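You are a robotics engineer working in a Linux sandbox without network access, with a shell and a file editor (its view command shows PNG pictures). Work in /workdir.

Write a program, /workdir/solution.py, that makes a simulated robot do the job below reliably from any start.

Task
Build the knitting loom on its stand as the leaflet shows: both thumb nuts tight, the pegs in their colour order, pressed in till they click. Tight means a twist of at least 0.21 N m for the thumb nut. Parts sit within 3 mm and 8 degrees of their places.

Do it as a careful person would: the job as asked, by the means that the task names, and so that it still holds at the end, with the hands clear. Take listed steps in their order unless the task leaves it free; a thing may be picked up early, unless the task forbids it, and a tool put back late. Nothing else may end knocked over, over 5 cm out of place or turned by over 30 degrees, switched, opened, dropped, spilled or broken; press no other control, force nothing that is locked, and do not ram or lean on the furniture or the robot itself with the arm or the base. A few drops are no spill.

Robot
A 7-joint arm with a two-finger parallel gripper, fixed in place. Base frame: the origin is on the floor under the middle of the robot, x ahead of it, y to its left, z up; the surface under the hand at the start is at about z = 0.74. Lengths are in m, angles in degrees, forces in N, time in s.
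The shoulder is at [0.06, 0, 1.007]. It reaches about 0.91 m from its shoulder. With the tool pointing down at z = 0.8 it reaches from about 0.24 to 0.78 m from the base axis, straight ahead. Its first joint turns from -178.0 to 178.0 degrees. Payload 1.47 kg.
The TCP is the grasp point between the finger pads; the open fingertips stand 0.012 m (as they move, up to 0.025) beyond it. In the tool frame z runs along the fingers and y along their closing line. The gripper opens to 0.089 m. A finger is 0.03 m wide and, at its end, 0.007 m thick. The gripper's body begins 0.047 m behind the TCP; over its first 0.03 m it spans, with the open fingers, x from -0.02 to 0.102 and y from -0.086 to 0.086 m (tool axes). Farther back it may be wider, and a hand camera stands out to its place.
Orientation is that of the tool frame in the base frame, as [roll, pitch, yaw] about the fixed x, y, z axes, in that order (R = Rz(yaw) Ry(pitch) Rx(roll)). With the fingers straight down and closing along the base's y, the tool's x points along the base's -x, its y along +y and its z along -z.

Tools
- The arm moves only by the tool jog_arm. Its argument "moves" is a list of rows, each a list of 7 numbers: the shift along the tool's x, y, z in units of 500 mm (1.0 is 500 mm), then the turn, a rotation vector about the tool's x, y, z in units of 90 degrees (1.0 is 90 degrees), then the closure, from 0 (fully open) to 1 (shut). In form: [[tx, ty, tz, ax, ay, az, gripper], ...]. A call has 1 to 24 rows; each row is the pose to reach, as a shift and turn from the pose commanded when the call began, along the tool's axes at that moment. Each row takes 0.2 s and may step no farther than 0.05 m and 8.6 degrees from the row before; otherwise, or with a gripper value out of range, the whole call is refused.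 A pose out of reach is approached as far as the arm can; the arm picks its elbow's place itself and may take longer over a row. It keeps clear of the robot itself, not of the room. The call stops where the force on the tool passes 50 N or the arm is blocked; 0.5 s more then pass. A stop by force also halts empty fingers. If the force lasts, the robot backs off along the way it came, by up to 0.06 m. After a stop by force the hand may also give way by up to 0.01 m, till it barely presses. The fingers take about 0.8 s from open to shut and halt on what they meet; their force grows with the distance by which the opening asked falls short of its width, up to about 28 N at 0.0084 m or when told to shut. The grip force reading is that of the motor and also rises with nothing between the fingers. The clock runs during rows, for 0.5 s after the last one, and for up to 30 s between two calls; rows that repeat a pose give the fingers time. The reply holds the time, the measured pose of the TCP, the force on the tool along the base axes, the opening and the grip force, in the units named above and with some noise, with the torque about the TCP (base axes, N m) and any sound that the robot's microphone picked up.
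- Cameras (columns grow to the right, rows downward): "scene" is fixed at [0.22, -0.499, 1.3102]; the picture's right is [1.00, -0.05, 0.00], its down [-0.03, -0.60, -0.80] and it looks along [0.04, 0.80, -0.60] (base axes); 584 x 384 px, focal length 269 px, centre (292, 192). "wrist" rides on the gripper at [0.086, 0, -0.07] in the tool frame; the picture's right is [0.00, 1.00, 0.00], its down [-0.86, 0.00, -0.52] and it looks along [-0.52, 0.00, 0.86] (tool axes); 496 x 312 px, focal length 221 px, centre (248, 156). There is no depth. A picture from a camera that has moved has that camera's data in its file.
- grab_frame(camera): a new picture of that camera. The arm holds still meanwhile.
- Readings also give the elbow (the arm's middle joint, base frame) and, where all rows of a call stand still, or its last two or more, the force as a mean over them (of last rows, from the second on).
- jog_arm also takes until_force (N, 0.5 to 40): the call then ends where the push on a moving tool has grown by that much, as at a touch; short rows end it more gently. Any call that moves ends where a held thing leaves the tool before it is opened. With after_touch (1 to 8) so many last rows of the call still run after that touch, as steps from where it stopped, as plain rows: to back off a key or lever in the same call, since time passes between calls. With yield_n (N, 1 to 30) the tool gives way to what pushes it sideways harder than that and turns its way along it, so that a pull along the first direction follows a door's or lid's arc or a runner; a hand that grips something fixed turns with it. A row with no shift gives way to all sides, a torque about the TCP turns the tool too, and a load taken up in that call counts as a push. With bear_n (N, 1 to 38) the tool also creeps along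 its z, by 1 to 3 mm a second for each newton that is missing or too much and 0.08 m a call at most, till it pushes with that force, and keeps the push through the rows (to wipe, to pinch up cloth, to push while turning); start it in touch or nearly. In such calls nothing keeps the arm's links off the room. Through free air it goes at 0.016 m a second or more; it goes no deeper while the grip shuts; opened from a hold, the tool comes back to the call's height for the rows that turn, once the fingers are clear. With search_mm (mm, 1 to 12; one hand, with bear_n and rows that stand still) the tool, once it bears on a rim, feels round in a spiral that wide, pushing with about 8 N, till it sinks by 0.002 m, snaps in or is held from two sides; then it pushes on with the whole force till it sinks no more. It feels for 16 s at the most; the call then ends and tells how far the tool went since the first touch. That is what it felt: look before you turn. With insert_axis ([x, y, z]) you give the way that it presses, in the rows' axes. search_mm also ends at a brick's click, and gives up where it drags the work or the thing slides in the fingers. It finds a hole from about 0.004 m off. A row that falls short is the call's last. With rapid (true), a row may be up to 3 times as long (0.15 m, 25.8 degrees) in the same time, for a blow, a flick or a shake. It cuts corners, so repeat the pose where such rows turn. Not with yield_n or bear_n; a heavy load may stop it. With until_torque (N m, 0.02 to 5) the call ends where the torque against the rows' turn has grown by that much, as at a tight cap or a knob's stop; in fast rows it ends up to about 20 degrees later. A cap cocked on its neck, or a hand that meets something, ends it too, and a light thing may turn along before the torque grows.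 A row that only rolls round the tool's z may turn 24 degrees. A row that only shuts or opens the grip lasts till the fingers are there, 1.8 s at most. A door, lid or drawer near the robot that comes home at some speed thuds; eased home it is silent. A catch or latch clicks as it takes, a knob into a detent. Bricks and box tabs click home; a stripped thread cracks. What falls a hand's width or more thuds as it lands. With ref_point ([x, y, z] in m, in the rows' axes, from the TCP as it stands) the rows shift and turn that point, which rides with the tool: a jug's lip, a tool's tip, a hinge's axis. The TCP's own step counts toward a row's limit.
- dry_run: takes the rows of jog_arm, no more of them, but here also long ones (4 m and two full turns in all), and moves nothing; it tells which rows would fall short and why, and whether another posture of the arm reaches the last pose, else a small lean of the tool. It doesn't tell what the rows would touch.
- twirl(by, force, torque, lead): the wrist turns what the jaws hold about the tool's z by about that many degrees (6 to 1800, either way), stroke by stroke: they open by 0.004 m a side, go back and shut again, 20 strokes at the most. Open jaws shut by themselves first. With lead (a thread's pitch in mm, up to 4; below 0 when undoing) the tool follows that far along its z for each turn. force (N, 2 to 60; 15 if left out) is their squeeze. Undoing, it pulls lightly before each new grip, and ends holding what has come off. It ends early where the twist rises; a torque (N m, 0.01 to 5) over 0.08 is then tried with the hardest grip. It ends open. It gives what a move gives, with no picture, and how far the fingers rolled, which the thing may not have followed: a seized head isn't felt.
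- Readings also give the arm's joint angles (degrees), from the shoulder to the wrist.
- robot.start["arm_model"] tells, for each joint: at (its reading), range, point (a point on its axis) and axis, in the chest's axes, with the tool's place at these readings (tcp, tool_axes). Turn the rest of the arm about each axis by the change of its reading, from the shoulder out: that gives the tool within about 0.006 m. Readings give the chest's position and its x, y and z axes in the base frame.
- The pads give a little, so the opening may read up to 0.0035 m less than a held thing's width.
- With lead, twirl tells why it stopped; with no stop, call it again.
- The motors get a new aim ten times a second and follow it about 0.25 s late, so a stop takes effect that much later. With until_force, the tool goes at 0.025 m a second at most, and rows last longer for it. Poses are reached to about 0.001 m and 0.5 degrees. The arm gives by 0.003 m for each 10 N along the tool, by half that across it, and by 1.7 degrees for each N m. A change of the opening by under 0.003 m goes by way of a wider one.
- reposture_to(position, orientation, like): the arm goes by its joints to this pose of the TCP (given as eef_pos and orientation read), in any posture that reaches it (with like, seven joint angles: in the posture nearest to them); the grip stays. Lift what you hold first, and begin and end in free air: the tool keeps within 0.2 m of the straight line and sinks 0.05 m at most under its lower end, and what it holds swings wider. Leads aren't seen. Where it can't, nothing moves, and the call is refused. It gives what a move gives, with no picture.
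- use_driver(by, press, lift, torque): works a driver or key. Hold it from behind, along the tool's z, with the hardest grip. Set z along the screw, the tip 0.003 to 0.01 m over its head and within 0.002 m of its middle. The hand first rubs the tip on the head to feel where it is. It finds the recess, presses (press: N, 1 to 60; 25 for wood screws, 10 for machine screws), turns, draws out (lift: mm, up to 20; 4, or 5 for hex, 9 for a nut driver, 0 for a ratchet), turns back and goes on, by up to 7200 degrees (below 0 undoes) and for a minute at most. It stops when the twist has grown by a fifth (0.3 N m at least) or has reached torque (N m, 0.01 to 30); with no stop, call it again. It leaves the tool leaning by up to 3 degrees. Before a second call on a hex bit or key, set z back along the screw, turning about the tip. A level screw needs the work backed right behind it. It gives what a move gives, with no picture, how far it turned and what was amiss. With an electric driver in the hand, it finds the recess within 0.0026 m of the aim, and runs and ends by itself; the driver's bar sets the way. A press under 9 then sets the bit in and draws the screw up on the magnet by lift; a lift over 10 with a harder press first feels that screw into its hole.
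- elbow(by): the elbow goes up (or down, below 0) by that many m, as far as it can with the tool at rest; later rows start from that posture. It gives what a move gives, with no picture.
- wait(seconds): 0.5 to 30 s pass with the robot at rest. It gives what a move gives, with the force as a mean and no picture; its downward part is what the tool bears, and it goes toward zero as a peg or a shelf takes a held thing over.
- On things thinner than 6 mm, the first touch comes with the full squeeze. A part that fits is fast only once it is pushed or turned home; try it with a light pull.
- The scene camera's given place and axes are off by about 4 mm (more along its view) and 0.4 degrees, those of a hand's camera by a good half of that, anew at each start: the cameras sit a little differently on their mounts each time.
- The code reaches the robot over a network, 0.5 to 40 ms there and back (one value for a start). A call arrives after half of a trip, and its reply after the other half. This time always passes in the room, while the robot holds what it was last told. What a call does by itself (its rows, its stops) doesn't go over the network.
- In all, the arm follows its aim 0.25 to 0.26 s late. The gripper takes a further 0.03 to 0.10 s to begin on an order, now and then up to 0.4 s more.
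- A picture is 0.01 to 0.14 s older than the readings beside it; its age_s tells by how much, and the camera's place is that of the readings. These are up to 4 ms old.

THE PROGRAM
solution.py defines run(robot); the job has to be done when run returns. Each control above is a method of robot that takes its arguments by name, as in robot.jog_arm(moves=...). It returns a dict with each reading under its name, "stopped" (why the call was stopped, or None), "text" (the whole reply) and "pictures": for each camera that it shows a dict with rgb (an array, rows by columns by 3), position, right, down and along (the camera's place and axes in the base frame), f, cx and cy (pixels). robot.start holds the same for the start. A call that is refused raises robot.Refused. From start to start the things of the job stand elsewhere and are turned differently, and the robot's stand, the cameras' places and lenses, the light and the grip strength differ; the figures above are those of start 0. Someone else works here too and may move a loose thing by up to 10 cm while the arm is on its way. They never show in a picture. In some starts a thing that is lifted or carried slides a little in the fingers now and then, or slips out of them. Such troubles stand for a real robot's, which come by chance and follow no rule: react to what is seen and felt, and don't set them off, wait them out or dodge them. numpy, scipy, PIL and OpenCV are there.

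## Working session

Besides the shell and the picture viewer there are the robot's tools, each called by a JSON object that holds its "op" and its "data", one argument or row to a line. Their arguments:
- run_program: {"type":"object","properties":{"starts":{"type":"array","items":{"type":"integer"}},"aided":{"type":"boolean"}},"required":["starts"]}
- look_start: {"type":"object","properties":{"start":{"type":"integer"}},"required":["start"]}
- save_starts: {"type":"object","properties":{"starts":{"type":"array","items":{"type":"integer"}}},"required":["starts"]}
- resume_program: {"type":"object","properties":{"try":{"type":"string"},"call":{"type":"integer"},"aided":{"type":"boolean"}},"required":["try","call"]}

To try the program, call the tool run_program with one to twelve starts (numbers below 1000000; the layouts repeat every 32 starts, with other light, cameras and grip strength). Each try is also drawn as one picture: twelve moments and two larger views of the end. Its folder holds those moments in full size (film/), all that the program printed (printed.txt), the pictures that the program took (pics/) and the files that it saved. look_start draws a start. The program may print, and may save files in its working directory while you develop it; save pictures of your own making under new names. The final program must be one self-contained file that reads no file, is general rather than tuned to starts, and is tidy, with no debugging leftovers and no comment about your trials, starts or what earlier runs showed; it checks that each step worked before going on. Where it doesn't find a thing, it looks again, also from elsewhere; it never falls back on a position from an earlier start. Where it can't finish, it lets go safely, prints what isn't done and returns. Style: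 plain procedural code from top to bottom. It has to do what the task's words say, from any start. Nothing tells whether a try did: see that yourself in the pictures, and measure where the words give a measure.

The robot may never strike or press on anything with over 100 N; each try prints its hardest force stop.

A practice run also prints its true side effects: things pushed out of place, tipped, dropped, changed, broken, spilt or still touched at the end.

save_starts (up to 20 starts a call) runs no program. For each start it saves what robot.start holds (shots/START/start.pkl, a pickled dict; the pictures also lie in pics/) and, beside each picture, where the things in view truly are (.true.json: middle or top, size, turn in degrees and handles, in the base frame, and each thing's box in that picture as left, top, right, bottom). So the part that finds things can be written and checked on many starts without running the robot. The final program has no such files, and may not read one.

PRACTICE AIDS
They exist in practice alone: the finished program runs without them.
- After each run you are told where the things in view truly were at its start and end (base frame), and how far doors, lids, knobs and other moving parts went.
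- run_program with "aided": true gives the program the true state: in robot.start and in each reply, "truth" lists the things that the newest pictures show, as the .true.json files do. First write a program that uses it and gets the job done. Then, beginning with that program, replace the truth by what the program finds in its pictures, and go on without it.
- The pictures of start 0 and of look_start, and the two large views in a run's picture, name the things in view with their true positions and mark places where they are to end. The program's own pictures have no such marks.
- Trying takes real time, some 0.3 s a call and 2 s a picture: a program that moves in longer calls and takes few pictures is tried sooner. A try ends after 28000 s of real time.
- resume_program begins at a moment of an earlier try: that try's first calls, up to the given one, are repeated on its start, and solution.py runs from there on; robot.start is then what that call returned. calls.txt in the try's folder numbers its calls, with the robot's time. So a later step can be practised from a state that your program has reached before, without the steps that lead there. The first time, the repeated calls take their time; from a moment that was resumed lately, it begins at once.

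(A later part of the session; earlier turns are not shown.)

```bash
cd /workdir && cat src/e_cal.py src/z_survey.py src/z_hand.py dev.py fake.py
```

```text
def remounted(view, mount):
    """The view with the camera shifted and turned on its mount."""
    return dict(view, position=view["position"] + mount[:3] @ view["axes"],
                axes=Rotation.from_rotvec(mount[3:]).as_matrix() @ view["axes"])


def flatten(view, image, thing, corner, step, size):
    """The image as it lies on a plane of a thing's axes: columns go along x and rows along y, from a corner."""
    lens = np.array([[view["f"], 0, view["centre"][0]], [0, view["f"], view["centre"][1]], [0, 0, 1]])
    plane = np.column_stack([step * thing["R"][:, :2], placed(thing, corner) - view["position"]])
    return cv2.warpPerspective(image, lens @ view["axes"] @ plane, size, flags=cv2.INTER_LINEAR | cv2.WARP_INVERSE_MAP)


def find_holes(view, thing, centre, half, radius=0.003):
    """The pixels of the round dark holes in the wood, on a plane of a thing's axes around a centre."""
    step = 0.0005
    corner = np.asarray(centre) - [half, half, 0]
    red = flatten(view, view["rgb"][..., 0] * view["open"], thing, corner, step, [int(2 * half / step)] * 2)
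    k = int(2.3 * radius / step)
    r = np.hypot(*np.mgrid[-k:k + 1, -k:k + 1]) * step
    pattern = np.clip((r - radius) / 0.001 + 0.5, 0, 1).astype(np.float32)
    match = np.pad(cv2.matchTemplate(red, pattern, cv2.TM_CCOEFF_NORMED), k)
    found = []
    for i, j in zip(*np.nonzero((match > 0.7) & (match == cv2.dilate(match, np.ones((k, k)))))):
        window = np.s_[i - k:i + k + 1, j - k:j + k + 1]
        rim = red[window][(r > 1.6 * radius) & (r < 2.1 * radius)]
        wood, hole = np.median(rim), np.median(red[window][r < 0.5 * radius])
        if hole < 0.62 * wood and rim.min() > 0.65 * wood:
            weight = np.clip((0.8 * wood + 0.2 * hole - red[window]) / (0.5 * (wood - hole)), 0, 1) * (r < 1.7 * radius)
            down, across = ndimage.center_of_mass(weight)
            found.append(project(view, placed(thing, corner + step * np.array([j - k + across, i - k + down, 0]))))
    return np.reshape(found, (-1, 2))


def match_pattern(seen, pattern, yaws, tolerance):
    """The level pose that puts most of a pattern's points on seen ones, and how many those are."""
    best, pose = 0, None
    for yaw in yaws:
        turned = pattern @ turn(UP, yaw).T
        shifts = (seen[:, None] - turned).reshape(-1, 3)
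        apart = np.linalg.norm(shifts[:, None] - shifts, axis=2)
        votes = np.maximum(1 - (apart / tolerance) ** 2, 0)
        k = votes.sum(1).argmax()
        if votes[k].sum() > best:
            best, pose = votes[k].sum(), {"p": votes[k] @ shifts / votes[k].sum(), "R": turn(UP, yaw)}
    return pose, best


def pair_up(view, pixels, thing, pattern, tolerance):
    """The pattern's points and the pixels that show them."""
    seen = on_plane(view, pixels, placed(thing, pattern[0]), thing["R"][:, 2])
    apart = np.linalg.norm(seen[:, None] - placed(thing, pattern), axis=2)
    near = apart.min(1) < tolerance
    return pattern[apart.argmin(1)[near]], pixels[near]


def nudged(thing, change):
    """A pose shifted by change[:3] and turned by the rotation vector change[3:]."""
    return dict(thing, p=thing["p"] + change[:3], R=Rotation.from_rotvec(change[3:]).as_matrix() @ thing["R"])


def calibrate(views):
    """Finds the board's pose and the camera's mounting error from the racks' holes."""
    rough = ROOM["board"]
    centre = RACK_HOLES.mean(0)
    holes = [find_holes(view, rough, centre, 0.15) for view in views]
    seen = np.vstack([on_plane(view, pixels, placed(rough, centre)) for view, pixels in zip(views, holes)])
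    if len(seen) < 30:
        raise Trouble("the peg racks can't be made out")
    board = match_pattern(seen, RACK_HOLES, bearing(rough["R"][:, 0]) + np.arange(-6, 7), 0.006)[0]
    pairs = [pair_up(view, pixels, board, RACK_HOLES, 0.008) for view, pixels in zip(views, holes)]

    def board_at(x):
        return nudged(board, np.r_[x[6:9], 0, 0, x[9]])

    def misfit(x):
        return np.concatenate([(project(remounted(view, x[:6]), placed(board_at(x), points)) - pixels).ravel()
                               for view, (points, pixels) in zip(views, pairs)])

    result = least_squares(misfit, np.zeros(10), loss="cauchy", f_scale=0.3, x_scale=0.001)
    if len(result.fun) < 60 or np.median(np.abs(result.fun)) > 0.4:
        raise Trouble("the camera can't be calibrated on the peg racks")
    ROOM.update(board=board_at(result.x), mount=result.x[:6])
    return result #dev


import pickle, time
np.set_printoptions(suppress=True,linewidth=200,precision=4)
def log(*a):
    with open('log.txt','a') as f: print(*a,file=f)
SURVEY=[((-0.29,-0.02),(0,-0.02,0.25),None),((-0.10,-0.11),(0,0,0.23),None),((0.06,-0.11),(0,0,0.23),None),((0.22,-0.11),(0,0,0.23),None),
 ((0.23,0.0),(0.08,-0.05,0.16),20),((0.34,-0.02),(0.02,0,0.24),None),((0.27,0.14),(0,-0.02,0.23),90),((0.21,0.01),(-0.08,0,0.17),170),((0.23,-0.02),(0,-0.15,0.2),130),((0.11,0.15),(0,-0.03,0.23),90),((-0.12,0.10),(0,-0.02,0.25),None)]
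class Rec:
    def __init__(s,r): s.r=r; s.n=0
    def __getattr__(s,k): return getattr(s.r,k)
    def grab_frame(s,camera):
        r=s.r.grab_frame(camera=camera)
        pickle.dump({'c':r['pictures'][camera],'truth':r.get('truth'),'now':{k:NOW[k] for k in('p','R','q','opening')}},open(f'a{s.n:02d}.pkl','wb')); s.n+=1
        return r
def run(robot):
    robot=Rec(robot)
    pickle.dump(robot.start,open('start.pkl','wb'))
    learn_arm(robot.start); NOW.update(held=None,grip=0.0); note(robot.start)
    sc=as_view(robot.start['pictures']['scene']); st=find_stand_roughly(sc)
    ROOM.update({'stand':st,'board':{'p':placed(st,[0,-0.05,-STAND_TOP]),'R':st['R']},'scene camera':sc['position']})
    ROOM['page']=page_at(-0.012,0.183,0,0.02); b=ROOM['board']
    set_opening(robot,0.0); views=[]
    for k,(t,o,s) in enumerate(SURVEY):
        aim_camera(robot,placed(b,[*t,0.015]),b['R']@o,None if s is None else b['R']@turn(UP,s)[:,0]); views.append(take_picture(robot))
        log(k,NOW['reply']['time_s'],NOW['q'])
    g=grid(np.arange(-0.34,0.41,0.02),np.arange(-0.17,0.2,0.02),[0.025]); g=g[(g[:,1]<0.16)|(g[:,0]>0.2)]
    cover(robot,views,placed(b,g),4); log(len(views),NOW['reply']['time_s'])
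run0=run
def run(robot):
    run0(robot)
    set_opening(robot,0.02)
    cam=ROOM['scene camera']; sc=as_view(robot.start['pictures']['scene'])
    for k,roll in enumerate((0,90)):
        z=sc['axes'][1]; y=sc['axes'][2]; R=np.stack([np.cross(y,z),y,z],1)
        R=axes_along(z)@turn(UP,np.arange(0,360,10)); m=np.abs(R[:,:,1 if roll==0 else 0]@y); p=np.tile(cam+0.3*y+0.1*z,(36,1))
        q,ok=posture(p,R); i=np.argmax(m*ok); log('hand',ok.sum(),m[i])
        travel(robot,q[i],p[i],R[i]); snap(robot,f'h{k}','scene')
import sys,pickle,glob,time,json
import numpy as np, cv2
np.set_printoptions(suppress=True,linewidth=200,precision=4)
for f in sorted(glob.glob('/workdir/src/[a-y]_*.py')): exec(compile(open(f).read(),f,'exec'))
L=lambda f:pickle.load(open(f,'rb'))
def bgr(a): return np.clip(a,0,255).astype(np.uint8)[...,::-1].copy()
def tile(ims,cols,name='/workdir/v/a.png',s=1):
    ims=list(ims)
    while len(ims)%cols: ims.append(ims[0]*0)
    o=np.vstack([np.hstack(ims[k:k+cols]) for k in range(0,len(ims),cols)])
    cv2.imwrite(name,o if s==1 else cv2.resize(o,None,fx=s,fy=s,interpolation=cv2.INTER_AREA if s<1 else cv2.INTER_CUBIC))
def load(folder):
    st=L(folder+'/start.pkl'); learn_arm(st); sc=as_view(st['pictures']['scene']); s=find_stand_roughly(sc); PARTS.clear()
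    ROOM.clear(); ROOM.update({'stand':s,'board':{'p':placed(s,[0,-0.05,-STAND_TOP]),'R':s['R']},'scene camera':sc['position'],'mount':np.zeros(6)}); ROOM['page']=page_at(-0.012,0.183,0,0.02)
    NOW.update(held=None); views=[]; T={}
    for f in sorted(glob.glob(folder+'/a*.pkl')):
        d=L(f); NOW.update(d['now']); v=as_view(d['c']); v['open']=1-shadow(v,spread(carried(),NOW['p'][None],NOW['R'][None])[0]).astype(np.float32); views.append(v)
        for t in d['truth'] or []:
            T[t['name'],tuple(np.round(t['centre'],3))]=t
    out=[]
    for t in T.values():
        if not any(o['name']==t['name'] and np.linalg.norm(np.subtract(o['centre'],t['centre']))<.005 for o in out): out.append(t)
    return views,out
SETS=sorted(glob.glob('/workdir/runs/016_start*'))
CLEAN=sorted(glob.glob('/workdir/runs/017_start*'))
def ready(f):
    V,T=load(f); r=calibrate(V); return [remounted(v,ROOM['mount']) for v in V],T,r
def tpose(t):
    n=t['name']; kind='peg' if 'peg' in n else 'nut' if 'nut' in n else 'sleeve' if 'sleeve' in n else 'ring' if 'ring' in n else None
    return kind,(n.split()[0] if kind=='peg' else 'yellow' if kind=='nut' else 'wood')
def compare(T,verbose=False):
    out=[];E=[]
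    for t in T:
        kind,col=tpose(t)
        if kind is None: continue
        c=[p for p in PARTS if p['kind']==kind and p['colour']==col]
        p=min(c,key=lambda p:np.linalg.norm(middle(p)-t['centre']),default=None)
        if p is None or np.linalg.norm(middle(p)-t['centre'])>.01: out.append(f'MISS {col} {kind} {t["centre"]} {t["tilt"]}'); continue
        e=(middle(p)-t['centre'])*1000; tl=angle(p['R'][:,2],UP); dt=tl-t['tilt']
        if kind=='sleeve': dt=min(tl,180-tl)-min(t['tilt'],180-t['tilt'])
        E.append([*e,dt])
        if verbose or np.abs(e).max()>2.6 or abs(dt)>4: out.append(f'{col} {kind} e{e.round(1)} tilt {tl:.0f}/{t["tilt"]}'+(f' yaw {(bearing(p["R"][:,0])-t["yaw"]+90)%180-90:.1f}' if kind=='ring' else ''))
    return out,np.array(E)
def full(f):
    V,T=load(f); calibrate(V); balance_white(V); return [prepared(v) for v in V],T
def overlay(v,things,s=2):
    im=cv2.resize(bgr(v['rgb']),None,fx=s,fy=s,interpolation=cv2.INTER_CUBIC); v2=dict(v,f=v['f']*s,centre=(v['centre']+.5)*s-.5)
    for t in things:
        m=(silhouette(v2,t,(0,0),im.shape[1::-1])>.5).astype(np.uint8)
        cv2.drawContours(im,cv2.findContours(cv2.dilate(m,np.ones((3,3))),cv2.RETR_LIST,cv2.CHAIN_APPROX_NONE)[0],-1,(0,255,0),1)
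    return im
def crops(V,P,things,colour,n=4,half=.03,px=200):
    vs=[v for v in V if shows(v,np.array([P]))[0]]; vs.sort(key=lambda v:np.linalg.norm(v['position']-P)); out=[]
    for v in vs[:n]:
        k=px/(2*half*v['f']/((P-v['position'])@v['axes'][2])); c=project(v,P)
        M=np.array([[k,0,px/2-k*c[0]],[0,k,px/2-k*c[1]]]); w=lambda x:cv2.warpAffine(x,M,(px,px),flags=cv2.INTER_CUBIC)
        im=bgr(w(v['rgb'])); m=bgr(np.dstack([w(v['masks'][colour])*255]*3)); v2=dict(v,f=v['f']*k,centre=M@[*v['centre'],1])
        for t in things:
            s=(silhouette(v2,t,(0,0),(px,px))>.5).astype(np.uint8)
            cv2.drawContours(m,cv2.findContours(s,cv2.RETR_LIST,cv2.CHAIN_APPROX_NONE)[0],-1,(0,0,255),1)
        out+=[im,m]
    return out+[np.zeros((px,px,3),np.uint8)]*(2*n-len(out))
def cached(f):
    import os; g=f+'/found.pkl'; V,T=full(f)
    if os.path.exists(g): PARTS[:]=L(g)
    else: find_ring(V); find_parts(V); pickle.dump(PARTS,open(g,'wb'))
    return V,T
import numpy as np,pickle,time,sys
from scipy.spatial.transform import Rotation
class Fake:
    class Refused(Exception): pass
    def __init__(s,i,G):
        s.start=pickle.load(open(f'/workdir/shots/{i}/start.pkl','rb')); s.G=G; s.q=np.array(s.start['joint angles']); s.w=.0888; s.t=0; s.n=0
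        s.p=np.array(s.start['eef_pos']); s.R=Rotation.from_euler('xyz',s.start['orientation'],degrees=True).as_matrix()
    def reply(s):
        return {'eef_pos':s.p,'orientation':Rotation.from_matrix(s.R).as_euler('xyz',degrees=True),'joint angles':s.q,'gripper_width':s.w,'stopped':None,'text':'','time_s':s.t}
    def reposture_to(s,position,orientation,like):
        s.t+=.9+np.abs(s.q-like).max()/57; s.n+=1
        s.p=np.array(position); s.R=Rotation.from_euler('xyz',orientation,degrees=True).as_matrix(); s.q=np.array(like); return s.reply()
    def jog_arm(s,moves,**k):
        m=np.array(moves[-1]); s.p=s.p+s.R@m[:3]*.5; s.R=s.R@Rotation.from_rotvec(m[3:6]*90,degrees=True).as_matrix(); s.w=.0888*(1-m[6]); s.t+=.5+.2*len(moves)
        s.q=s.G['solve'](s.p[None],s.R[None],s.q[None])[0][0]; return s.reply()
    def grab_frame(s,camera): return {'pictures':{camera:None}}
```

```bash
cd /workdir && cat src/f_find.py
```

```text
# ---------------------------------------------------------------- finding the parts

def chroma(rgb):
    """Log red over green, and log green over blue."""
    return -np.diff(np.log(rgb + 6))


def balance_white(views):
    bare = placed(ROOM["board"], grid(np.arange(0.33, 0.5, 0.01), np.arange(-0.15, 0.3, 0.01), [0]))
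    seen = [sample(view["rgb"], project(view, bare[shows(view, bare)])) for view in views]
    ROOM["white"] = np.median(chroma(np.vstack(seen)), 0)


def ramp(value, low, high):
    return np.clip((value - low) / (high - low), 0, 1).astype(np.float32)


def prepared(view):
    """The view from its true place, with a soft mask for each of the kit's colours."""
    rgb = cv2.GaussianBlur(view["rgb"], None, 0.5) * np.exp([-ROOM["white"][0], 0, ROOM["white"][1]]).astype(np.float32)
    red, yellow = np.moveaxis(chroma(rgb), -1, 0)
    gold = ramp(yellow - 1.2 * np.abs(red), 0.17, 0.31)
    ruddy = ramp(red - 0.75 * yellow, -0.01, 0.05)
    cores = {"pink": ramp(red - 1.5 * yellow, 0.09, 0.25), "teal": ramp(-red, 0.07, 0.22), "yellow": gold,
             "wood": ramp(yellow, 0.14, 0.24) * (1 - ruddy) * (1 - gold),
             "brown": ramp(red, 0.12, 0.20) * ramp(yellow, 0.03, 0.10) * ruddy}
    r, g, b = np.moveaxis(rgb, -1, 0)
    masks = {}
    for name, strength in (("pink", r - g), ("teal", g - r), ("yellow", r - b), ("wood", r - b), ("brown", r - g)):
        # An edge lies where the colour has half its strength, whatever the brightness behind it.
        edge = ramp(strength / np.maximum(cv2.dilate(strength, np.ones((5, 5))), 4), 0.25, 0.7)
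        others = np.minimum(sum(core for other, core in cores.items() if other != name), 1)
        masks[name] = np.minimum(edge, np.maximum(cores[name], cv2.dilate(cores[name], np.ones((3, 3))) * (1 - others)))
    pixels = np.dstack(np.meshgrid(*map(np.arange, red.shape[::-1])))
    return dict(remounted(view, ROOM["mount"]), masks=masks, steep=rays(view, pixels)[..., 2] < -0.47)


def rounded(x, y, corner, heights):
    """Points around a rounded rectangle at some heights."""
    angles = np.radians(np.arange(7.5, 360, 15))
    around = np.stack([np.cos(angles), np.sin(angles)], 1)
    outline = corner * around + np.sign(around) * [x - corner, y - corner]
    return np.array([[*point, z] for z in heights for point in outline])


@functools.lru_cache
def convex_pieces(kind):
    """A thing's shape as sets of points with convex hulls."""
    if kind in SPACE:
        return [rounded(SPACE[kind], SPACE[kind], SPACE[kind], [-0.015, 0.025])]
    if kind == "stand":
        return [rounded(0.13, 0.075, 0.035, [-0.002, -0.010])]
    if kind == "panel":
        return [rounded(0.13, 0.075, 0.035, [0]) * PANEL_SCALE]
    if kind == "board":
        return ([rounded(0.06, 0.012, 0, [MAT_TOP, RACK_TOP]) + [0.23, v, 0] for v in RACK_ROWS]
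                + [rounded(0.003, 0.003, 0.003, [MAT_TOP, RACK_TOP]) + [side * 0.105, -0.095, 0] for side in (-1, 1)])
    if kind == "ring":
        edges = np.stack([rounded(r, r, r, [z]) for r in (0.041, 0.069) for z in (0, RING_HEIGHT)], 1)
        return ([np.vstack([edges[k - 1], edges[k]]) for k in range(24)]
                + [rounded(0.03, 0.014, 0.014, [0, RING_HEIGHT]) + [side * 0.09, 0, 0] for side in (-1, 1)])
    return [np.vstack([rounded(r, r, r, [z]) for z, r in piece]) for piece in PROFILE[kind]]


def silhouette(view, thing, corner=(0, 0), size=None, fine=1):
    """The share of each pixel of a window that a thing covers."""
    size = size or view["open"].shape[::-1]
    image = np.zeros((size[1] * fine, size[0] * fine), np.uint8)
    for piece in convex_pieces(thing["kind"]):
        pixels = ((project(view, placed(thing, piece)) - corner + 0.5) * fine - 0.5) * 16
        if np.abs(pixels).max() < 1e5:
            cv2.fillConvexPoly(image, cv2.convexHull(np.round(pixels).astype(np.int32)), 255, shift=4)
    return cv2.resize(image, size, interpolation=cv2.INTER_AREA).astype(np.float32) / 255


def evidence(view, colour, known, corner=(0, 0), size=None):
    """A colour's mask in a window, and how much each pixel counts: little where something else may be in front."""
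    size = size or view["open"].shape[::-1]
    window = np.s_[corner[1]:corner[1] + size[1], corner[0]:corner[0] + size[0]]
    masks = {name: mask[window] for name, mask in view["masks"].items()}
    other = np.minimum(sum(mask for name, mask in masks.items() if name not in (colour, "brown")), 1)
    mask, weight = masks[colour], view["open"][window] * (1 - 0.8 * other)
    if colour == "brown":
        weight = view["open"][window] * (1 - cv2.dilate(other, np.ones((3, 3))))
    if colour == "yellow":  # In the shade, yellow takes on the colour of wood.
        mask = np.minimum(mask + masks["wood"], 1)
    for thing in known:
        if colour in (thing["colour"], "brown"):
            weight = weight * (1 - cv2.dilate(silhouette(view, thing, corner, size), np.ones((5, 5))))
        elif (colour, thing["colour"]) == ("yellow", "wood"):
            weight = weight * (1 - cv2.dilate(silhouette(view, thing, corner, size), np.ones((5, 5))) * masks["wood"])
    return mask, weight


def windows(thing, views, known, most=6):
    """For the views that show a thing best: the view, a window around it, and the evidence in there."""
    found = []
    for view in views:
        pixels = project(view, placed(thing, np.vstack(convex_pieces(thing["kind"]))))
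        low = np.maximum(pixels.min(0) - 12, 0).astype(int).tolist()
        size = tuple((np.minimum(pixels.max(0) + 13, view["open"].shape[::-1]).astype(int) - low).tolist())
        if min(size) > 20 and np.linalg.norm(view["position"] - thing["p"]) < 0.45:
            worth = sample(view["open"], project(view, middle(thing) + 0.6 * (placed(thing, convex_pieces(thing["kind"])[0]) - middle(thing)))).mean()
            found.append((worth / np.linalg.norm(view["position"] - thing["p"]), view, low, size))
    found.sort(key=lambda entry: -entry[0])
    return [(view, low, size, *evidence(view, thing["colour"], known, low, size)) for _, view, low, size in found[:most]]


def pivoted(thing, change):
    """A pose nudged about the thing's middle."""
    moved = nudged(thing, change)
    return dict(moved, p=moved["p"] + middle(thing) + change[:3] - middle(moved))


def gap_below(part, bodies):
    """How far a part hangs over what would carry it."""
    points = placed(part, np.vstack(convex_pieces(part["kind"])))
    return min(distance(body, points).min() for body in bodies)


def fit_outline(thing, seen, freedom, blurs=(2.5, 2.5, 1.2, 1.2, 0.7, 0.7), floors=()):
    """Moves a thing so that its outline meets its colour's mask, and so that it touches the floors.

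    freedom holds the likely shifts (m) and turns (radians) along the base axes."""
    steps = np.array([0.0005] * 3 + [0.0005 / LENGTH.get(thing["kind"], 0.2) * 2] * 3)
    change = np.zeros(6)
    for blur in blurs:
        poses = [pivoted(thing, change + step) for step in np.vstack([np.zeros(6), np.diag(steps)])]
        normal, pull = np.diag(1.0 / np.square(freedom)), -change / np.square(freedom)
        for view, corner, size, mask, weight in seen:
            drawn = [silhouette(view, pose, corner, size, 4) for pose in poses]
            counted = weight * cv2.dilate(drawn[0], np.ones((int(3 * blur) * 2 + 1,) * 2))
            misfits = np.array([cv2.GaussianBlur((mask - image) * counted, None, blur).ravel() for image in drawn])
            slopes = (misfits[0] - misfits[1:]) / steps[:, None]
            normal, pull = normal + 4 * slopes @ slopes.T, pull + 4 * slopes @ misfits[0]
        if floors:
            gaps = np.array([gap_below(pose, floors) for pose in poses]) / 0.00015
            slopes = (gaps[0] - gaps[1:]) / steps
            normal, pull = normal + np.outer(slopes, slopes), pull + slopes * gaps[0]
        change = change + np.clip(np.linalg.solve(normal, pull), -10 * steps, 10 * steps)
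    return pivoted(thing, change)


def agreement(thing, seen):
    """How well a thing's outline and the masks agree, from 0 to 1, and in how many views' worth it shows."""
    both = either = shown = 0.0
    for view, corner, size, mask, weight in seen:
        drawn = silhouette(view, thing, corner, size, 2)
        counted = weight * cv2.dilate(drawn, np.ones((9, 9)))
        both += (np.minimum(drawn, mask) * counted).sum()
        either += (np.maximum(drawn, mask) * counted).sum()
        pixels = project(view, placed(thing, np.vstack(convex_pieces(thing["kind"])))).astype(np.float32)
        shown += (drawn * weight).sum() / cv2.contourArea(cv2.convexHull(pixels))
    return both / max(either, 1), shown


def guess_pose(kind, colour, seed, seen):
    """The pose near a point that best covers the colour's masks, by trial."""
    rng = np.random.default_rng(0)
    length, radius = LENGTH[kind], max(r for piece in PROFILE[kind] for _, r in piece)
    heights, radii = np.vstack(PROFILE[kind]).T
    along = np.linspace(0.001, length - 0.001, 24)
    inside = np.interp(along, heights, radii)[:, None] * 0.8 * turn(UP, 137.5 * np.arange(24))[:, 0]
    inside[:, 2] = along - length / 2
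    axes = rng.normal(size=(1500, 3)) * np.repeat([[1, 1, 1], [1, 1, 0.05], [0, 0, 1]], 500, 0)
    centres = seed + rng.normal(size=(1500, 3)) * 0.006
    for scatter in (1, 0.6, 0.3, 0):
        points = centres[:, None] + inside @ axes_along(axes).transpose(0, 2, 1)
        score = 0
        for view, corner, _, mask, weight in seen:
            slant = np.radians(angle(axes, seed - view["position"]))
            area = 1.6 * radius * length * np.sin(slant) + 3 * radius ** 2 * np.abs(np.cos(slant))
            score = score + area * sample((mask - 0.5) * weight, project(view, points) - corner).mean(1)
        best = np.repeat(np.argsort(-score)[:30], 20)
        centres = centres[best] + rng.normal(size=(600, 3)) * 0.003 * scatter
        axes = unit(unit(axes[best]) + rng.normal(size=(600, 3)) * 0.2 * scatter)
    return [{"kind": kind, "colour": colour, "built": False, "p": centres[0] - axis * length / 2, "R": axes_along(axis)}
            for axis in (axes[0], -axes[0])[:1 if kind == "sleeve" else 2]]


def floor_under(point):
    """The height of the table, the mat or the stand under a point."""
    tops = [body["p"][2] + body["half"][2] for body in furniture() if body["floor"]
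            and distance(body, np.array([[*point[:2], body["p"][2]]]))[0] < 0]
    return max(tops, default=ROOM["board"]["p"][2])


def settled(part, seen):
    """A part that stands on an end, for all the pictures tell, is set exactly so. Gives the part and its merit."""
    if part["kind"] == "sleeve" and part["R"][2, 2] < 0:
        part = dict(part, p=placed(part, [0, 0, LENGTH["sleeve"]]), R=axes_along(-part["R"][:, 2]))
    options = [(part, agreement(part, seen)[0])]
    if abs(part["R"][2, 2]) > 0.75:
        upright = dict(part, p=np.array([*middle(part)[:2], floor_under(middle(part))]), R=np.eye(3))
        upright = fit_outline(upright, seen, [0.005, 0.005] + [1e-6] * 4, (2.0, 1.0, 0.7, 0.7))
        options.append((upright, agreement(upright, seen)[0] + 0.03))
    return max(options, key=lambda option: option[1])


def likely_points(views, layers):
    """The points over the table where most of the views show a colour."""
    board, step = ROOM["board"], 0.003
    corner, size, heights = [-0.54, -0.21], (370, 190), np.arange(0.006, 0.09, 0.007)
    total = np.zeros((len(heights), size[1], size[0], 2), np.float32)
    for view, layer in zip(views, layers):
        for k, height in enumerate(heights):
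            total[k] += flatten(view, layer, board, [*corner, height], step, size)
    k, i, j = np.nonzero(total[..., 0] > 0.3 * (total[..., 1] + 0.7))
    points = placed(board, np.stack([corner[0] + step * j, corner[1] + step * i, heights[k]], 1))
    return points[within(ROOM["page"], points)[:, 2] + 10 * np.maximum(np.abs(within(ROOM["page"], points)[:, 0]) - 0.21, 0) > 0.004]


def colour_layers(views, colour):
    """For each view, what speaks for a colour that no known thing explains, and what the view can tell at all."""
    layers = []
    for view in views:
        weight = evidence(view, colour, fixtures() + PARTS)[1]
        layer = np.dstack([view["masks"][colour] * weight, view["open"] * np.maximum(weight, 0.5)])
        layers.append(cv2.GaussianBlur(layer, None, 2) * view["steep"][..., None])
    return layers


def missing(colour):
    """The kinds of part of a colour of which fewer are known than the kit has."""
    kit = {"wood": {"sleeve": 2}, "yellow": {"peg": 4, "nut": 2}}.get(colour, {"peg": 4})
    return [kind for kind, count in kit.items() if sum(p["kind"] == kind and p["colour"] == colour for p in PARTS) < count]


def fixtures():
    return [dict(ROOM["board"], kind="board", colour="wood")]


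def find_parts(views):
    """Adds to PARTS the missing pegs, nuts and sleeves that the views show."""
    for colour in ("pink", "teal", "wood", "yellow"):
        if not missing(colour):
            continue
        layers = colour_layers(views, colour)
        points, doubtful = likely_points(views, layers), []
        for _ in range(14):
            votes = sum(sample(layer, project(view, points)) for view, layer in zip(views, layers))
            share = votes[:, 0] / (votes[:, 1] + 0.7)
            if not missing(colour) or share.max(initial=0) < 0.3:
                break
            seed = points[share.argmax()]
            points = points[(share > 0.3) & (np.linalg.norm(points - seed, axis=1) > 0.012)]
            seen = windows({"kind": "space", "colour": colour, "p": seed - 0.007 * UP, "R": np.eye(3)}, views, fixtures() + PARTS)
            floors = [body for body in furniture() if distance(body, seed[None])[0] < 0.06]
            if not seen or not floors:
                continue
            fits = [fit_outline(pose, seen, [0.02] * 3 + [1] * 3, (2.5, 2.0, 1.2), floors)
                    for kind in missing(colour) for pose in guess_pose(kind, colour, seed, seen)]
            part = max(fits, key=lambda pose: agreement(pose, seen)[0])
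            part, merit = settled(fit_outline(part, seen, [0.02] * 3 + [1] * 3, (1.2, 0.7, 0.7), floors), seen)
            DEBUG.append((colour, part["kind"], share.max(), merit, agreement(part, seen)[1], part)) #dev
            if merit > 0.8 and agreement(part, seen)[1] > 1.4:
                PARTS.append(part)
                layers = colour_layers(views, colour)
            else:
                doubtful.append((merit, part))
        for _, part in sorted(doubtful, key=lambda entry: -entry[0]):
            merit, shown = agreement(part, windows(part, views, fixtures() + PARTS))
            if part["kind"] in missing(colour) and merit > (0.72 if colour == "wood" else 0.62) and shown > 1.1:
                PARTS.append(part)
DEBUG=[] #dev


def fit_holes(ring, views, freedom):
    """The ring's pose from the empty peg holes in the views, and how many of them were seen."""
    start, count = ring, 0
    for tolerance in (0.008, 0.003):
        pairs = [(view, *pair_up(view, find_holes(view, ring, [0, 0, RING_HEIGHT], 0.075), ring, PEG_HOLES, tolerance))
                 for view in views if shows(view, placed(ring, PEG_HOLES)).any()]

        def misfit(change):
            holes = [project(view, placed(nudged(start, change), points)) - pixels for view, points, pixels in pairs]
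            return np.concatenate([0.2 * change / freedom, *(x.ravel() for x in holes)])

        ring = nudged(start, least_squares(misfit, np.zeros(6), loss="soft_l1", f_scale=0.3, x_scale=freedom).x)
        count = sum(len(points) for _, points, _ in pairs)
    return ring, count


def find_ring(views):
    """Adds the loose ring to PARTS if the views show it: a circle of twelve holes with two arms."""
    board = ROOM["board"]
    best, ring = 5.5, None
    for view in views:
        centre = within(board, on_plane(view, view["centre"], board["p"])) + [0, 0, 0.021]
        seen = on_plane(view, find_holes(view, board, centre, 0.16), placed(board, centre))
        pose, count = match_pattern(seen, PEG_HOLES, np.arange(0, 30, 3), 0.006) if len(seen) > 5 else (None, 0)
        if count > best:
            best, ring = count, dict(pose, kind="ring", colour="wood", built=False)
    if ring is None:
        return
    ring = fit_holes(ring, views, np.array([0.01] * 3 + [0.1] * 3))[0]
    options = [dict(ring, R=ring["R"] @ turn(UP, 30 * k)) for k in range(6)]
    seen = windows(dict(ring, kind="ring space"), views, fixtures())
    PARTS.append(max(options, key=lambda option: agreement(option, seen)[0]))


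def fit_stand(views):
    """Updates the stand's pose from its outline, and tells whether the views show it there."""
    stand = dict(ROOM["stand"], kind="stand", colour="brown")
    for blurs in ((5, 5, 2.5), (1.2, 0.7, 0.7)):
        seen = windows(stand, views, PARTS, 4)
        stand = fit_outline(stand, seen, [0.02, 0.02, 1e-6, 1e-6, 1e-6, 0.2], blurs)
    match, shown = agreement(stand, seen)
    DEBUG.append((match, shown)) #dev
    if match > 0.88 and shown > 0.25:
        ROOM["stand"] = stand
    return match > 0.88 and shown > 0.25


def read_leaflet(views):
    """Finds the leaflet by its view from above, and reads each hole's colour there. Tells whether it could."""
    page = page_at(0, 0.183, 0, 0)
    shifts = grid(np.arange(-0.15, 0.22, 0.003), np.arange(-0.015, 0.016, 0.005), [0]) @ ROOM["board"]["R"].T
    rims = [placed(page, PANEL_AT + rounded(0.13 + more, 0.075 + more, 0.035 + more, [0]) * PANEL_SCALE)
            for more in (-0.008, 0.008)]
    inner, outer = (sum(sample(view["masks"]["brown"], project(view, rim + shifts[:, None])).mean(1) for view in views)
                    for rim in rims)
    panel = {"kind": "panel", "colour": "brown", "p": placed(page, PANEL_AT) + shifts[(inner - outer).argmax()], "R": page["R"]}
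    views = [view for view in views if sample(view["open"], project(view, placed(panel, convex_pieces("panel")[0]))).min() > 0.5]
    if not views:
        return False
    panel = fit_outline(panel, windows(panel, views, []), [0.02, 0.02, 0.002, 1e-6, 1e-6, 0.05])
    spots = placed(panel, PEG_HOLES * [PANEL_SCALE, PANEL_SCALE, 0])
    plan = np.full(12, "yellow")
    for colour in ("pink", "teal"):
        strength = np.mean([sample(cv2.blur(view["masks"][colour], (3, 3)), project(view, spots)) for view in views], 0)
        order = np.argsort(-strength)
        DEBUG.append(strength[order[3:5]]) #dev
        if strength[order[3]] < 2 * strength[order[4]] + 0.05:
            return False
        plan[order[:4]] = colour
    ROOM.update(plan=plan.tolist(), page={"p": placed(panel, -PANEL_AT), "R": panel["R"], "doubt": 0.003})
    return True
```

```bash
cd /workdir; cat tab.py; ls runs shots | head -120
```

```text
import json,pickle,numpy as np,sys
def truth(i):
    out={}
    for c in ('scene','wrist'):
        for t in json.load(open(f'shots/{i}/pics/000_{c}.true.json'))['things']:
            out[(t['name'],tuple(t['centre']))]=t
    return list(out.values())
if __name__=='__main__':
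  for i in map(int,sys.argv[1:]):
    d=pickle.load(open(f'shots/{i}/start.pkl','rb'))
    print(i,d['eef_pos'],d['chest position'],d['arm_model']['point'][0],d['pictures']['scene']['position'],d['pictures']['scene']['f'],d['pictures']['wrist']['f'])
    for t in sorted(truth(i),key=lambda t:t['name']):
        print('   ',t['name'],t['centre'],t['size'],t['yaw'],t['tilt'],t['foot_top_z'],{k:v for k,v in t.items() if k not in('name','centre','size','yaw','tilt','foot_top_z','box')})
runs:
002_start1
004_start0
005_start0
006_start0
006_start10
006_start25
006_start27
007_start10
008_start0
009_start0
010_start0
011_start0
012_start0
013_start0
014_start0
015_start11
016_start32
016_start33
016_start34
016_start35
016_start36
016_start37
016_start38
016_start39
016_start40
016_start41
016_start42
017_start45
017_start57
017_start58
017_start59
017_start61
x17_start46

shots:
0
1
10
11
12
13
14
15
16
17
18
19
2
20
21
22
23
24
25
26
27
28
29
3
30
31
4
5
6
7
8
9
```

View /workdir/start0/pics/000_scene.png

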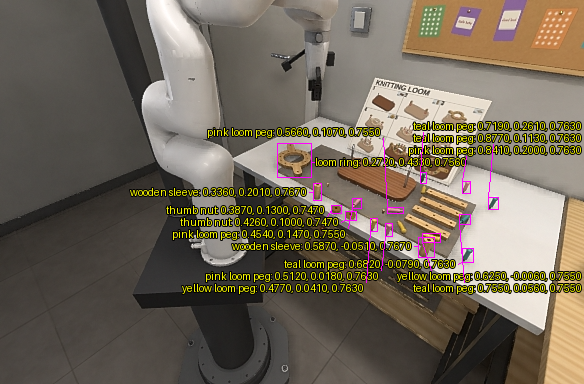

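```bash
cd /workdir && python3 tab.py 0 6 | cut -c1-200; cat t11.py; ls runs/016_start32 runs/017_start45
```

```text
0 [0.3398, 0.4102, 1.0248] [-0.0001, -0.0001, 1.0072] [0.06, 0.0, 0.0] [ 0.22   -0.499   1.3102] 268.6 221.2
    loom ring [0.272, 0.433, 0.756] [0.239, 0.139, 0.014] -85.0 0 [0.749, 0.763] {}
    pink loom peg [0.841, 0.2, 0.763] [0.014, 0.014, 0.047] -122.0 0 [0.74, 0.787] {}
    pink loom peg [0.512, 0.018, 0.763] [0.014, 0.014, 0.047] 52.0 0 [0.74, 0.787] {}
    pink loom peg [0.454, 0.147, 0.755] [0.014, 0.014, 0.047] 139.0 87 [0.747, 0.763] {}
    pink loom peg [0.566, 0.107, 0.755] [0.014, 0.014, 0.047] -100.0 87 [0.747, 0.763] {}
    teal loom peg [0.682, -0.079, 0.763] [0.014, 0.014, 0.047] 102.0 0 [0.74, 0.787] {}
    teal loom peg [0.755, 0.056, 0.755] [0.014, 0.014, 0.047] 123.0 87 [0.747, 0.763] {}
    teal loom peg [0.877, 0.113, 0.763] [0.014, 0.014, 0.047] -17.0 0 [0.74, 0.787] {}
    teal loom peg [0.719, 0.261, 0.763] [0.014, 0.014, 0.047] -42.0 0 [0.74, 0.787] {}
    thumb nut [0.387, 0.13, 0.747] [0.028, 0.028, 0.014] -67.0 0 [0.74, 0.754] {}
    thumb nut [0.426, 0.1, 0.747] [0.028, 0.028, 0.014] -153.0 0 [0.74, 0.754] {}
    wooden sleeve [0.336, 0.201, 0.767] [0.02, 0.02, 0.055] 173.0 0 [0.74, 0.795] {}
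    wooden sleeve [0.587, -0.051, 0.767] [0.02, 0.02, 0.055] 71.0 0 [0.74, 0.795] {}
    yellow loom peg [0.625, -0.006, 0.755] [0.014, 0.014, 0.047] 58.0 87 [0.747, 0.763] {}
    yellow loom peg [0.7, 0.205, 0.755] [0.014, 0.014, 0.047] -30.0 87 [0.747, 0.763] {}
    yellow loom peg [0.477, 0.041, 0.763] [0.014, 0.014, 0.047] 146.0 0 [0.74, 0.787] {}
6 [0.4417, 0.1381, 1.0055] [0.0001, -0.0001, 1.007] [0.06, 0.0, 0.0] [0.0505 0.4998 1.4507] 225.8 221.2
    loom ring [0.268, 0.586, 0.755] [0.239, 0.139, 0.014] -110.0 7 [0.735, 0.775] {}
    pink loom peg [0.72, 0.092, 0.763] [0.014, 0.014, 0.047] -149.0 0 [0.74, 0.787] {}
    pink loom peg [0.853, 0.224, 0.763] [0.014, 0.014, 0.047] -90.0 0 [0.74, 0.787] {}
    pink loom peg [0.563, 0.26, 0.755] [0.014, 0.014, 0.047] 126.0 87 [0.747, 0.763] {}
    teal loom peg [0.579, 0.16, 0.755] [0.014, 0.014, 0.047] 113.0 87 [0.747, 0.763] {}
    teal loom peg [0.512, 0.312, 0.755] [0.014, 0.014, 0.047] 172.0 87 [0.747, 0.763] {}
    teal loom peg [0.646, 0.055, 0.763] [0.014, 0.014, 0.047] -166.0 0 [0.74, 0.787] {}
    teal loom peg [0.412, 0.281, 0.763] [0.014, 0.014, 0.047] 164.0 0 [0.74, 0.787] {}
    thumb nut [0.325, 0.377, 0.752] [0.028, 0.028, 0.014] 164.0 52 [0.732, 0.772] {}
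    thumb nut [0.458, 0.223, 0.747] [0.028, 0.028, 0.014] 18.0 0 [0.74, 0.754] {}
    wooden sleeve [0.475, 0.196, 0.749] [0.02, 0.02, 0.055] -56.0 90 [0.736, 0.763] {}
    wooden sleeve [0.452, 0.295, 0.776] [0.02, 0.02, 0.055] 16.0 0 [0.749, 0.804] {}
    yellow loom peg [0.653, 0.194, 0.755] [0.014, 0.014, 0.047] -106.0 87 [0.747, 0.763] {}
    yellow loom peg [0.445, 0.386, 0.755] [0.014, 0.014, 0.047] 164.0 87 [0.747, 0.763] {}
    yellow loom peg [0.672, 0.117, 0.755] [0.014, 0.014, 0.047] 128.0 87 [0.747, 0.763] {}
    yellow loom peg [0.666, 0.087, 0.753] [0.014, 0.014, 0.047] 43.0 109 [0.737, 0.77] {}
exec(open('dev.py').read())
for f in eval(sys.argv[1]):
    V,T=full(f); t=time.time(); DEBUG.clear(); find_ring(V); t1=time.time(); find_parts(V); o,E=compare(T)
    print(f[-2:],len(PARTS),'t %.1f %.1f'%(t1-t,time.time()-t1),'mean',E.mean(0).round(1),'sd',E.std(0).round(2),o)
    print('   ',' '.join(f'{c[0]}{k[0]}:{s:.2f}/{m:.2f}/{n:.1f}' for c,k,s,m,n,_ in DEBUG if m<.78 or n<1.8))
runs/016_start32:
a00.pkl
a01.pkl
a02.pkl
a03.pkl
a04.pkl
a05.pkl
a06.pkl
a07.pkl
a08.pkl
a09.pkl
a10.pkl
a11.pkl
a12.pkl
a13.pkl
a14.pkl
calls.txt
film
film.png
log.txt
pics
printed.txt
solution.py
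start.pkl

runs/017_start45:
a00.pkl
a01.pkl
a02.pkl
a03.pkl
a04.pkl
a05.pkl
a06.pkl
a07.pkl
a08.pkl
a09.pkl
a10.pkl
a11.pkl
a12.pkl
a13.pkl
a14.pkl
calls.txt
film
film.png
found.pkl
log.txt
pics
printed.txt
solution.py
start.pkl
```

```bash
cd /workdir && ls runs/01[34]_start0 runs/012_start0 runs/011_start0; tail -n 30 runs/014_start0/printed.txt | cut -c1-250; tail -n 12 runs/014_start0/calls.txt | cut -c1-250; cat runs/014_start0/log.txt 2>/dev/null | tail -n 20 | cut -c1-400
```

```text
runs/011_start0:
calls.txt
film
film.png
log.txt
p0.pkl
pics
printed.txt
ring.pkl
solution.py

runs/012_start0:
calls.txt
film
film.png
log.txt
p0.pkl
p0b.pkl
p0c.pkl
p1.pkl
pics
printed.txt
ring.pkl
solution.py

runs/013_start0:
c0.pkl
c1.pkl
c2.pkl
c3.pkl
calls.txt
film
film.png
log.txt
p0.pkl
p0b.pkl
p0c.pkl
p1.pkl
pics
printed.txt
ring.pkl
solution.py

runs/014_start0:
calls.txt
film
film.png
l0.pkl
l1.pkl
log.txt
p0c.pkl
p1.pkl
pics
printed.txt
ring.pkl
solution.py
Traceback (most recent call last):
  File "solution.py", line 200, in run
    lower(robot,t+[0,0,0.004],0.02,4,R=R); snap(robot,'l2'); log(NOW['q'])
    ~~~~~^^^^^^^^^^^^^^^^^^^^^^^^^^^^^^^^
  File "solution.py", line 148, in lower
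    goto(robot,np.array([p[0],p[1],0.95]),kw.pop('R',NOW['aim_R'])); move(robot,p); settle(robot,p); st('over')
    ~~~~^^^^^^^^^^^^^^^^^^^^^^^^^^^^^^^^^^^^^^^^^^^^^^^^^^^^^^^^^^^
  File "solution.py", line 66, in goto
    r=robot.reposture_to(position=[float(x) for x in p],orientation=Rotation.from_matrix(R).as_euler('xyz',degrees=True).tolist(),like=q[0].tolist())
Refused: it found no way there; nothing moved
252 352.6 s reposture_to
253 352.6 s grab_frame
254 352.7 s grab_frame
255 356.3 s reposture_to
256 357.9 s jog_arm
257 357.9 s grab_frame
258 358.8 s jog_arm
259 359.6 s jog_arm
260 360.6 s jog_arm
261 362.2 s jog_arm
262 363.9 s jog_arm
263 363.9 s grab_frame
press 336.4 [0.5318 0.2342 0.881 ] F [-2.2, -0.8, 9.9] M [-0.01, 0.15, 0.01] w 0.0136 27.1 []
press 337.4 [0.532  0.2342 0.8788] F [-1.2, -0.5, 8.3] M [-0.01, 0.06, 0.01] w 0.0136 28.3 []
press 338.3 [0.5319 0.2339 0.8778] F [-1.5, -0.8, 8.1] M [-0.02, 0.11, 0.0] w 0.0136 27.9 ['heard: snap']
press 339.2 [0.532  0.234  0.8773] F [-4.5, -0.8, 8.7] M [-0.03, 0.11, 0.0] w 0.0136 28.0 []
press 340.2 [0.5323 0.2342 0.8772] F [-3.4, -1.9, 11.5] M [-0.09, 0.16, -0.01] w 0.0136 28.2 []
press 341.1 [0.5326 0.2342 0.8771] F [-3.1, -0.6, 14.4] M [-0.11, 0.1, 0.01] w 0.0136 28.2 []
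press 342.0 [0.5327 0.2342 0.8771] F [-3.2, -2.6, 14.4] M [-0.06, 0.11, -0.01] w 0.0136 27.4 []
press 343.0 [0.5334 0.2348 0.8768] F [-3.0, -2.2, 17.1] M [-0.11, 0.14, 0.0] w 0.0136 27.5 []
press 343.9 [0.5339 0.2348 0.8767] F [-3.7, -3.0, 17.9] M [-0.1, 0.12, -0.02] w 0.0136 27.9 []
press 344.9 [0.534  0.2349 0.8766] F [-3.9, -3.7, 20.0] M [-0.13, 0.13, 0.0] w 0.0136 28.4 []
open 346.9 [0.5336 0.2349 0.8769] F [0.9, 0.7, 0.4] M [0.0, -0.01, -0.01] w 0.0303 0.1 ['mean force: [-0.33, -0.06, -0.14]']
ring 11 [ 0.55871938  0.281482   -0.78269913] 0.00021687899399162606
at 360.6 [0.5569 0.1078 0.7788] F [-0.3, 0.1, 0.5] M [0.01, -0.01, -0.02] w 0.03 0.0 []
shut 362.2 [0.5569 0.1078 0.7788] F [-0.2, -0.1, 0.2] M [0.01, -0.01, 0.02] w 0.0112 27.3 ['mean force: [-0.03, -0.16, -0.1]']
[ 0.00530325 -0.00074969  0.04070026] [-0.66961378 -0.00219003 -0.74270626]
[ 0.00189529 -0.00109732  0.9999976 ]
[ 0.00109271 -0.00189795  0.9999976 ]
```

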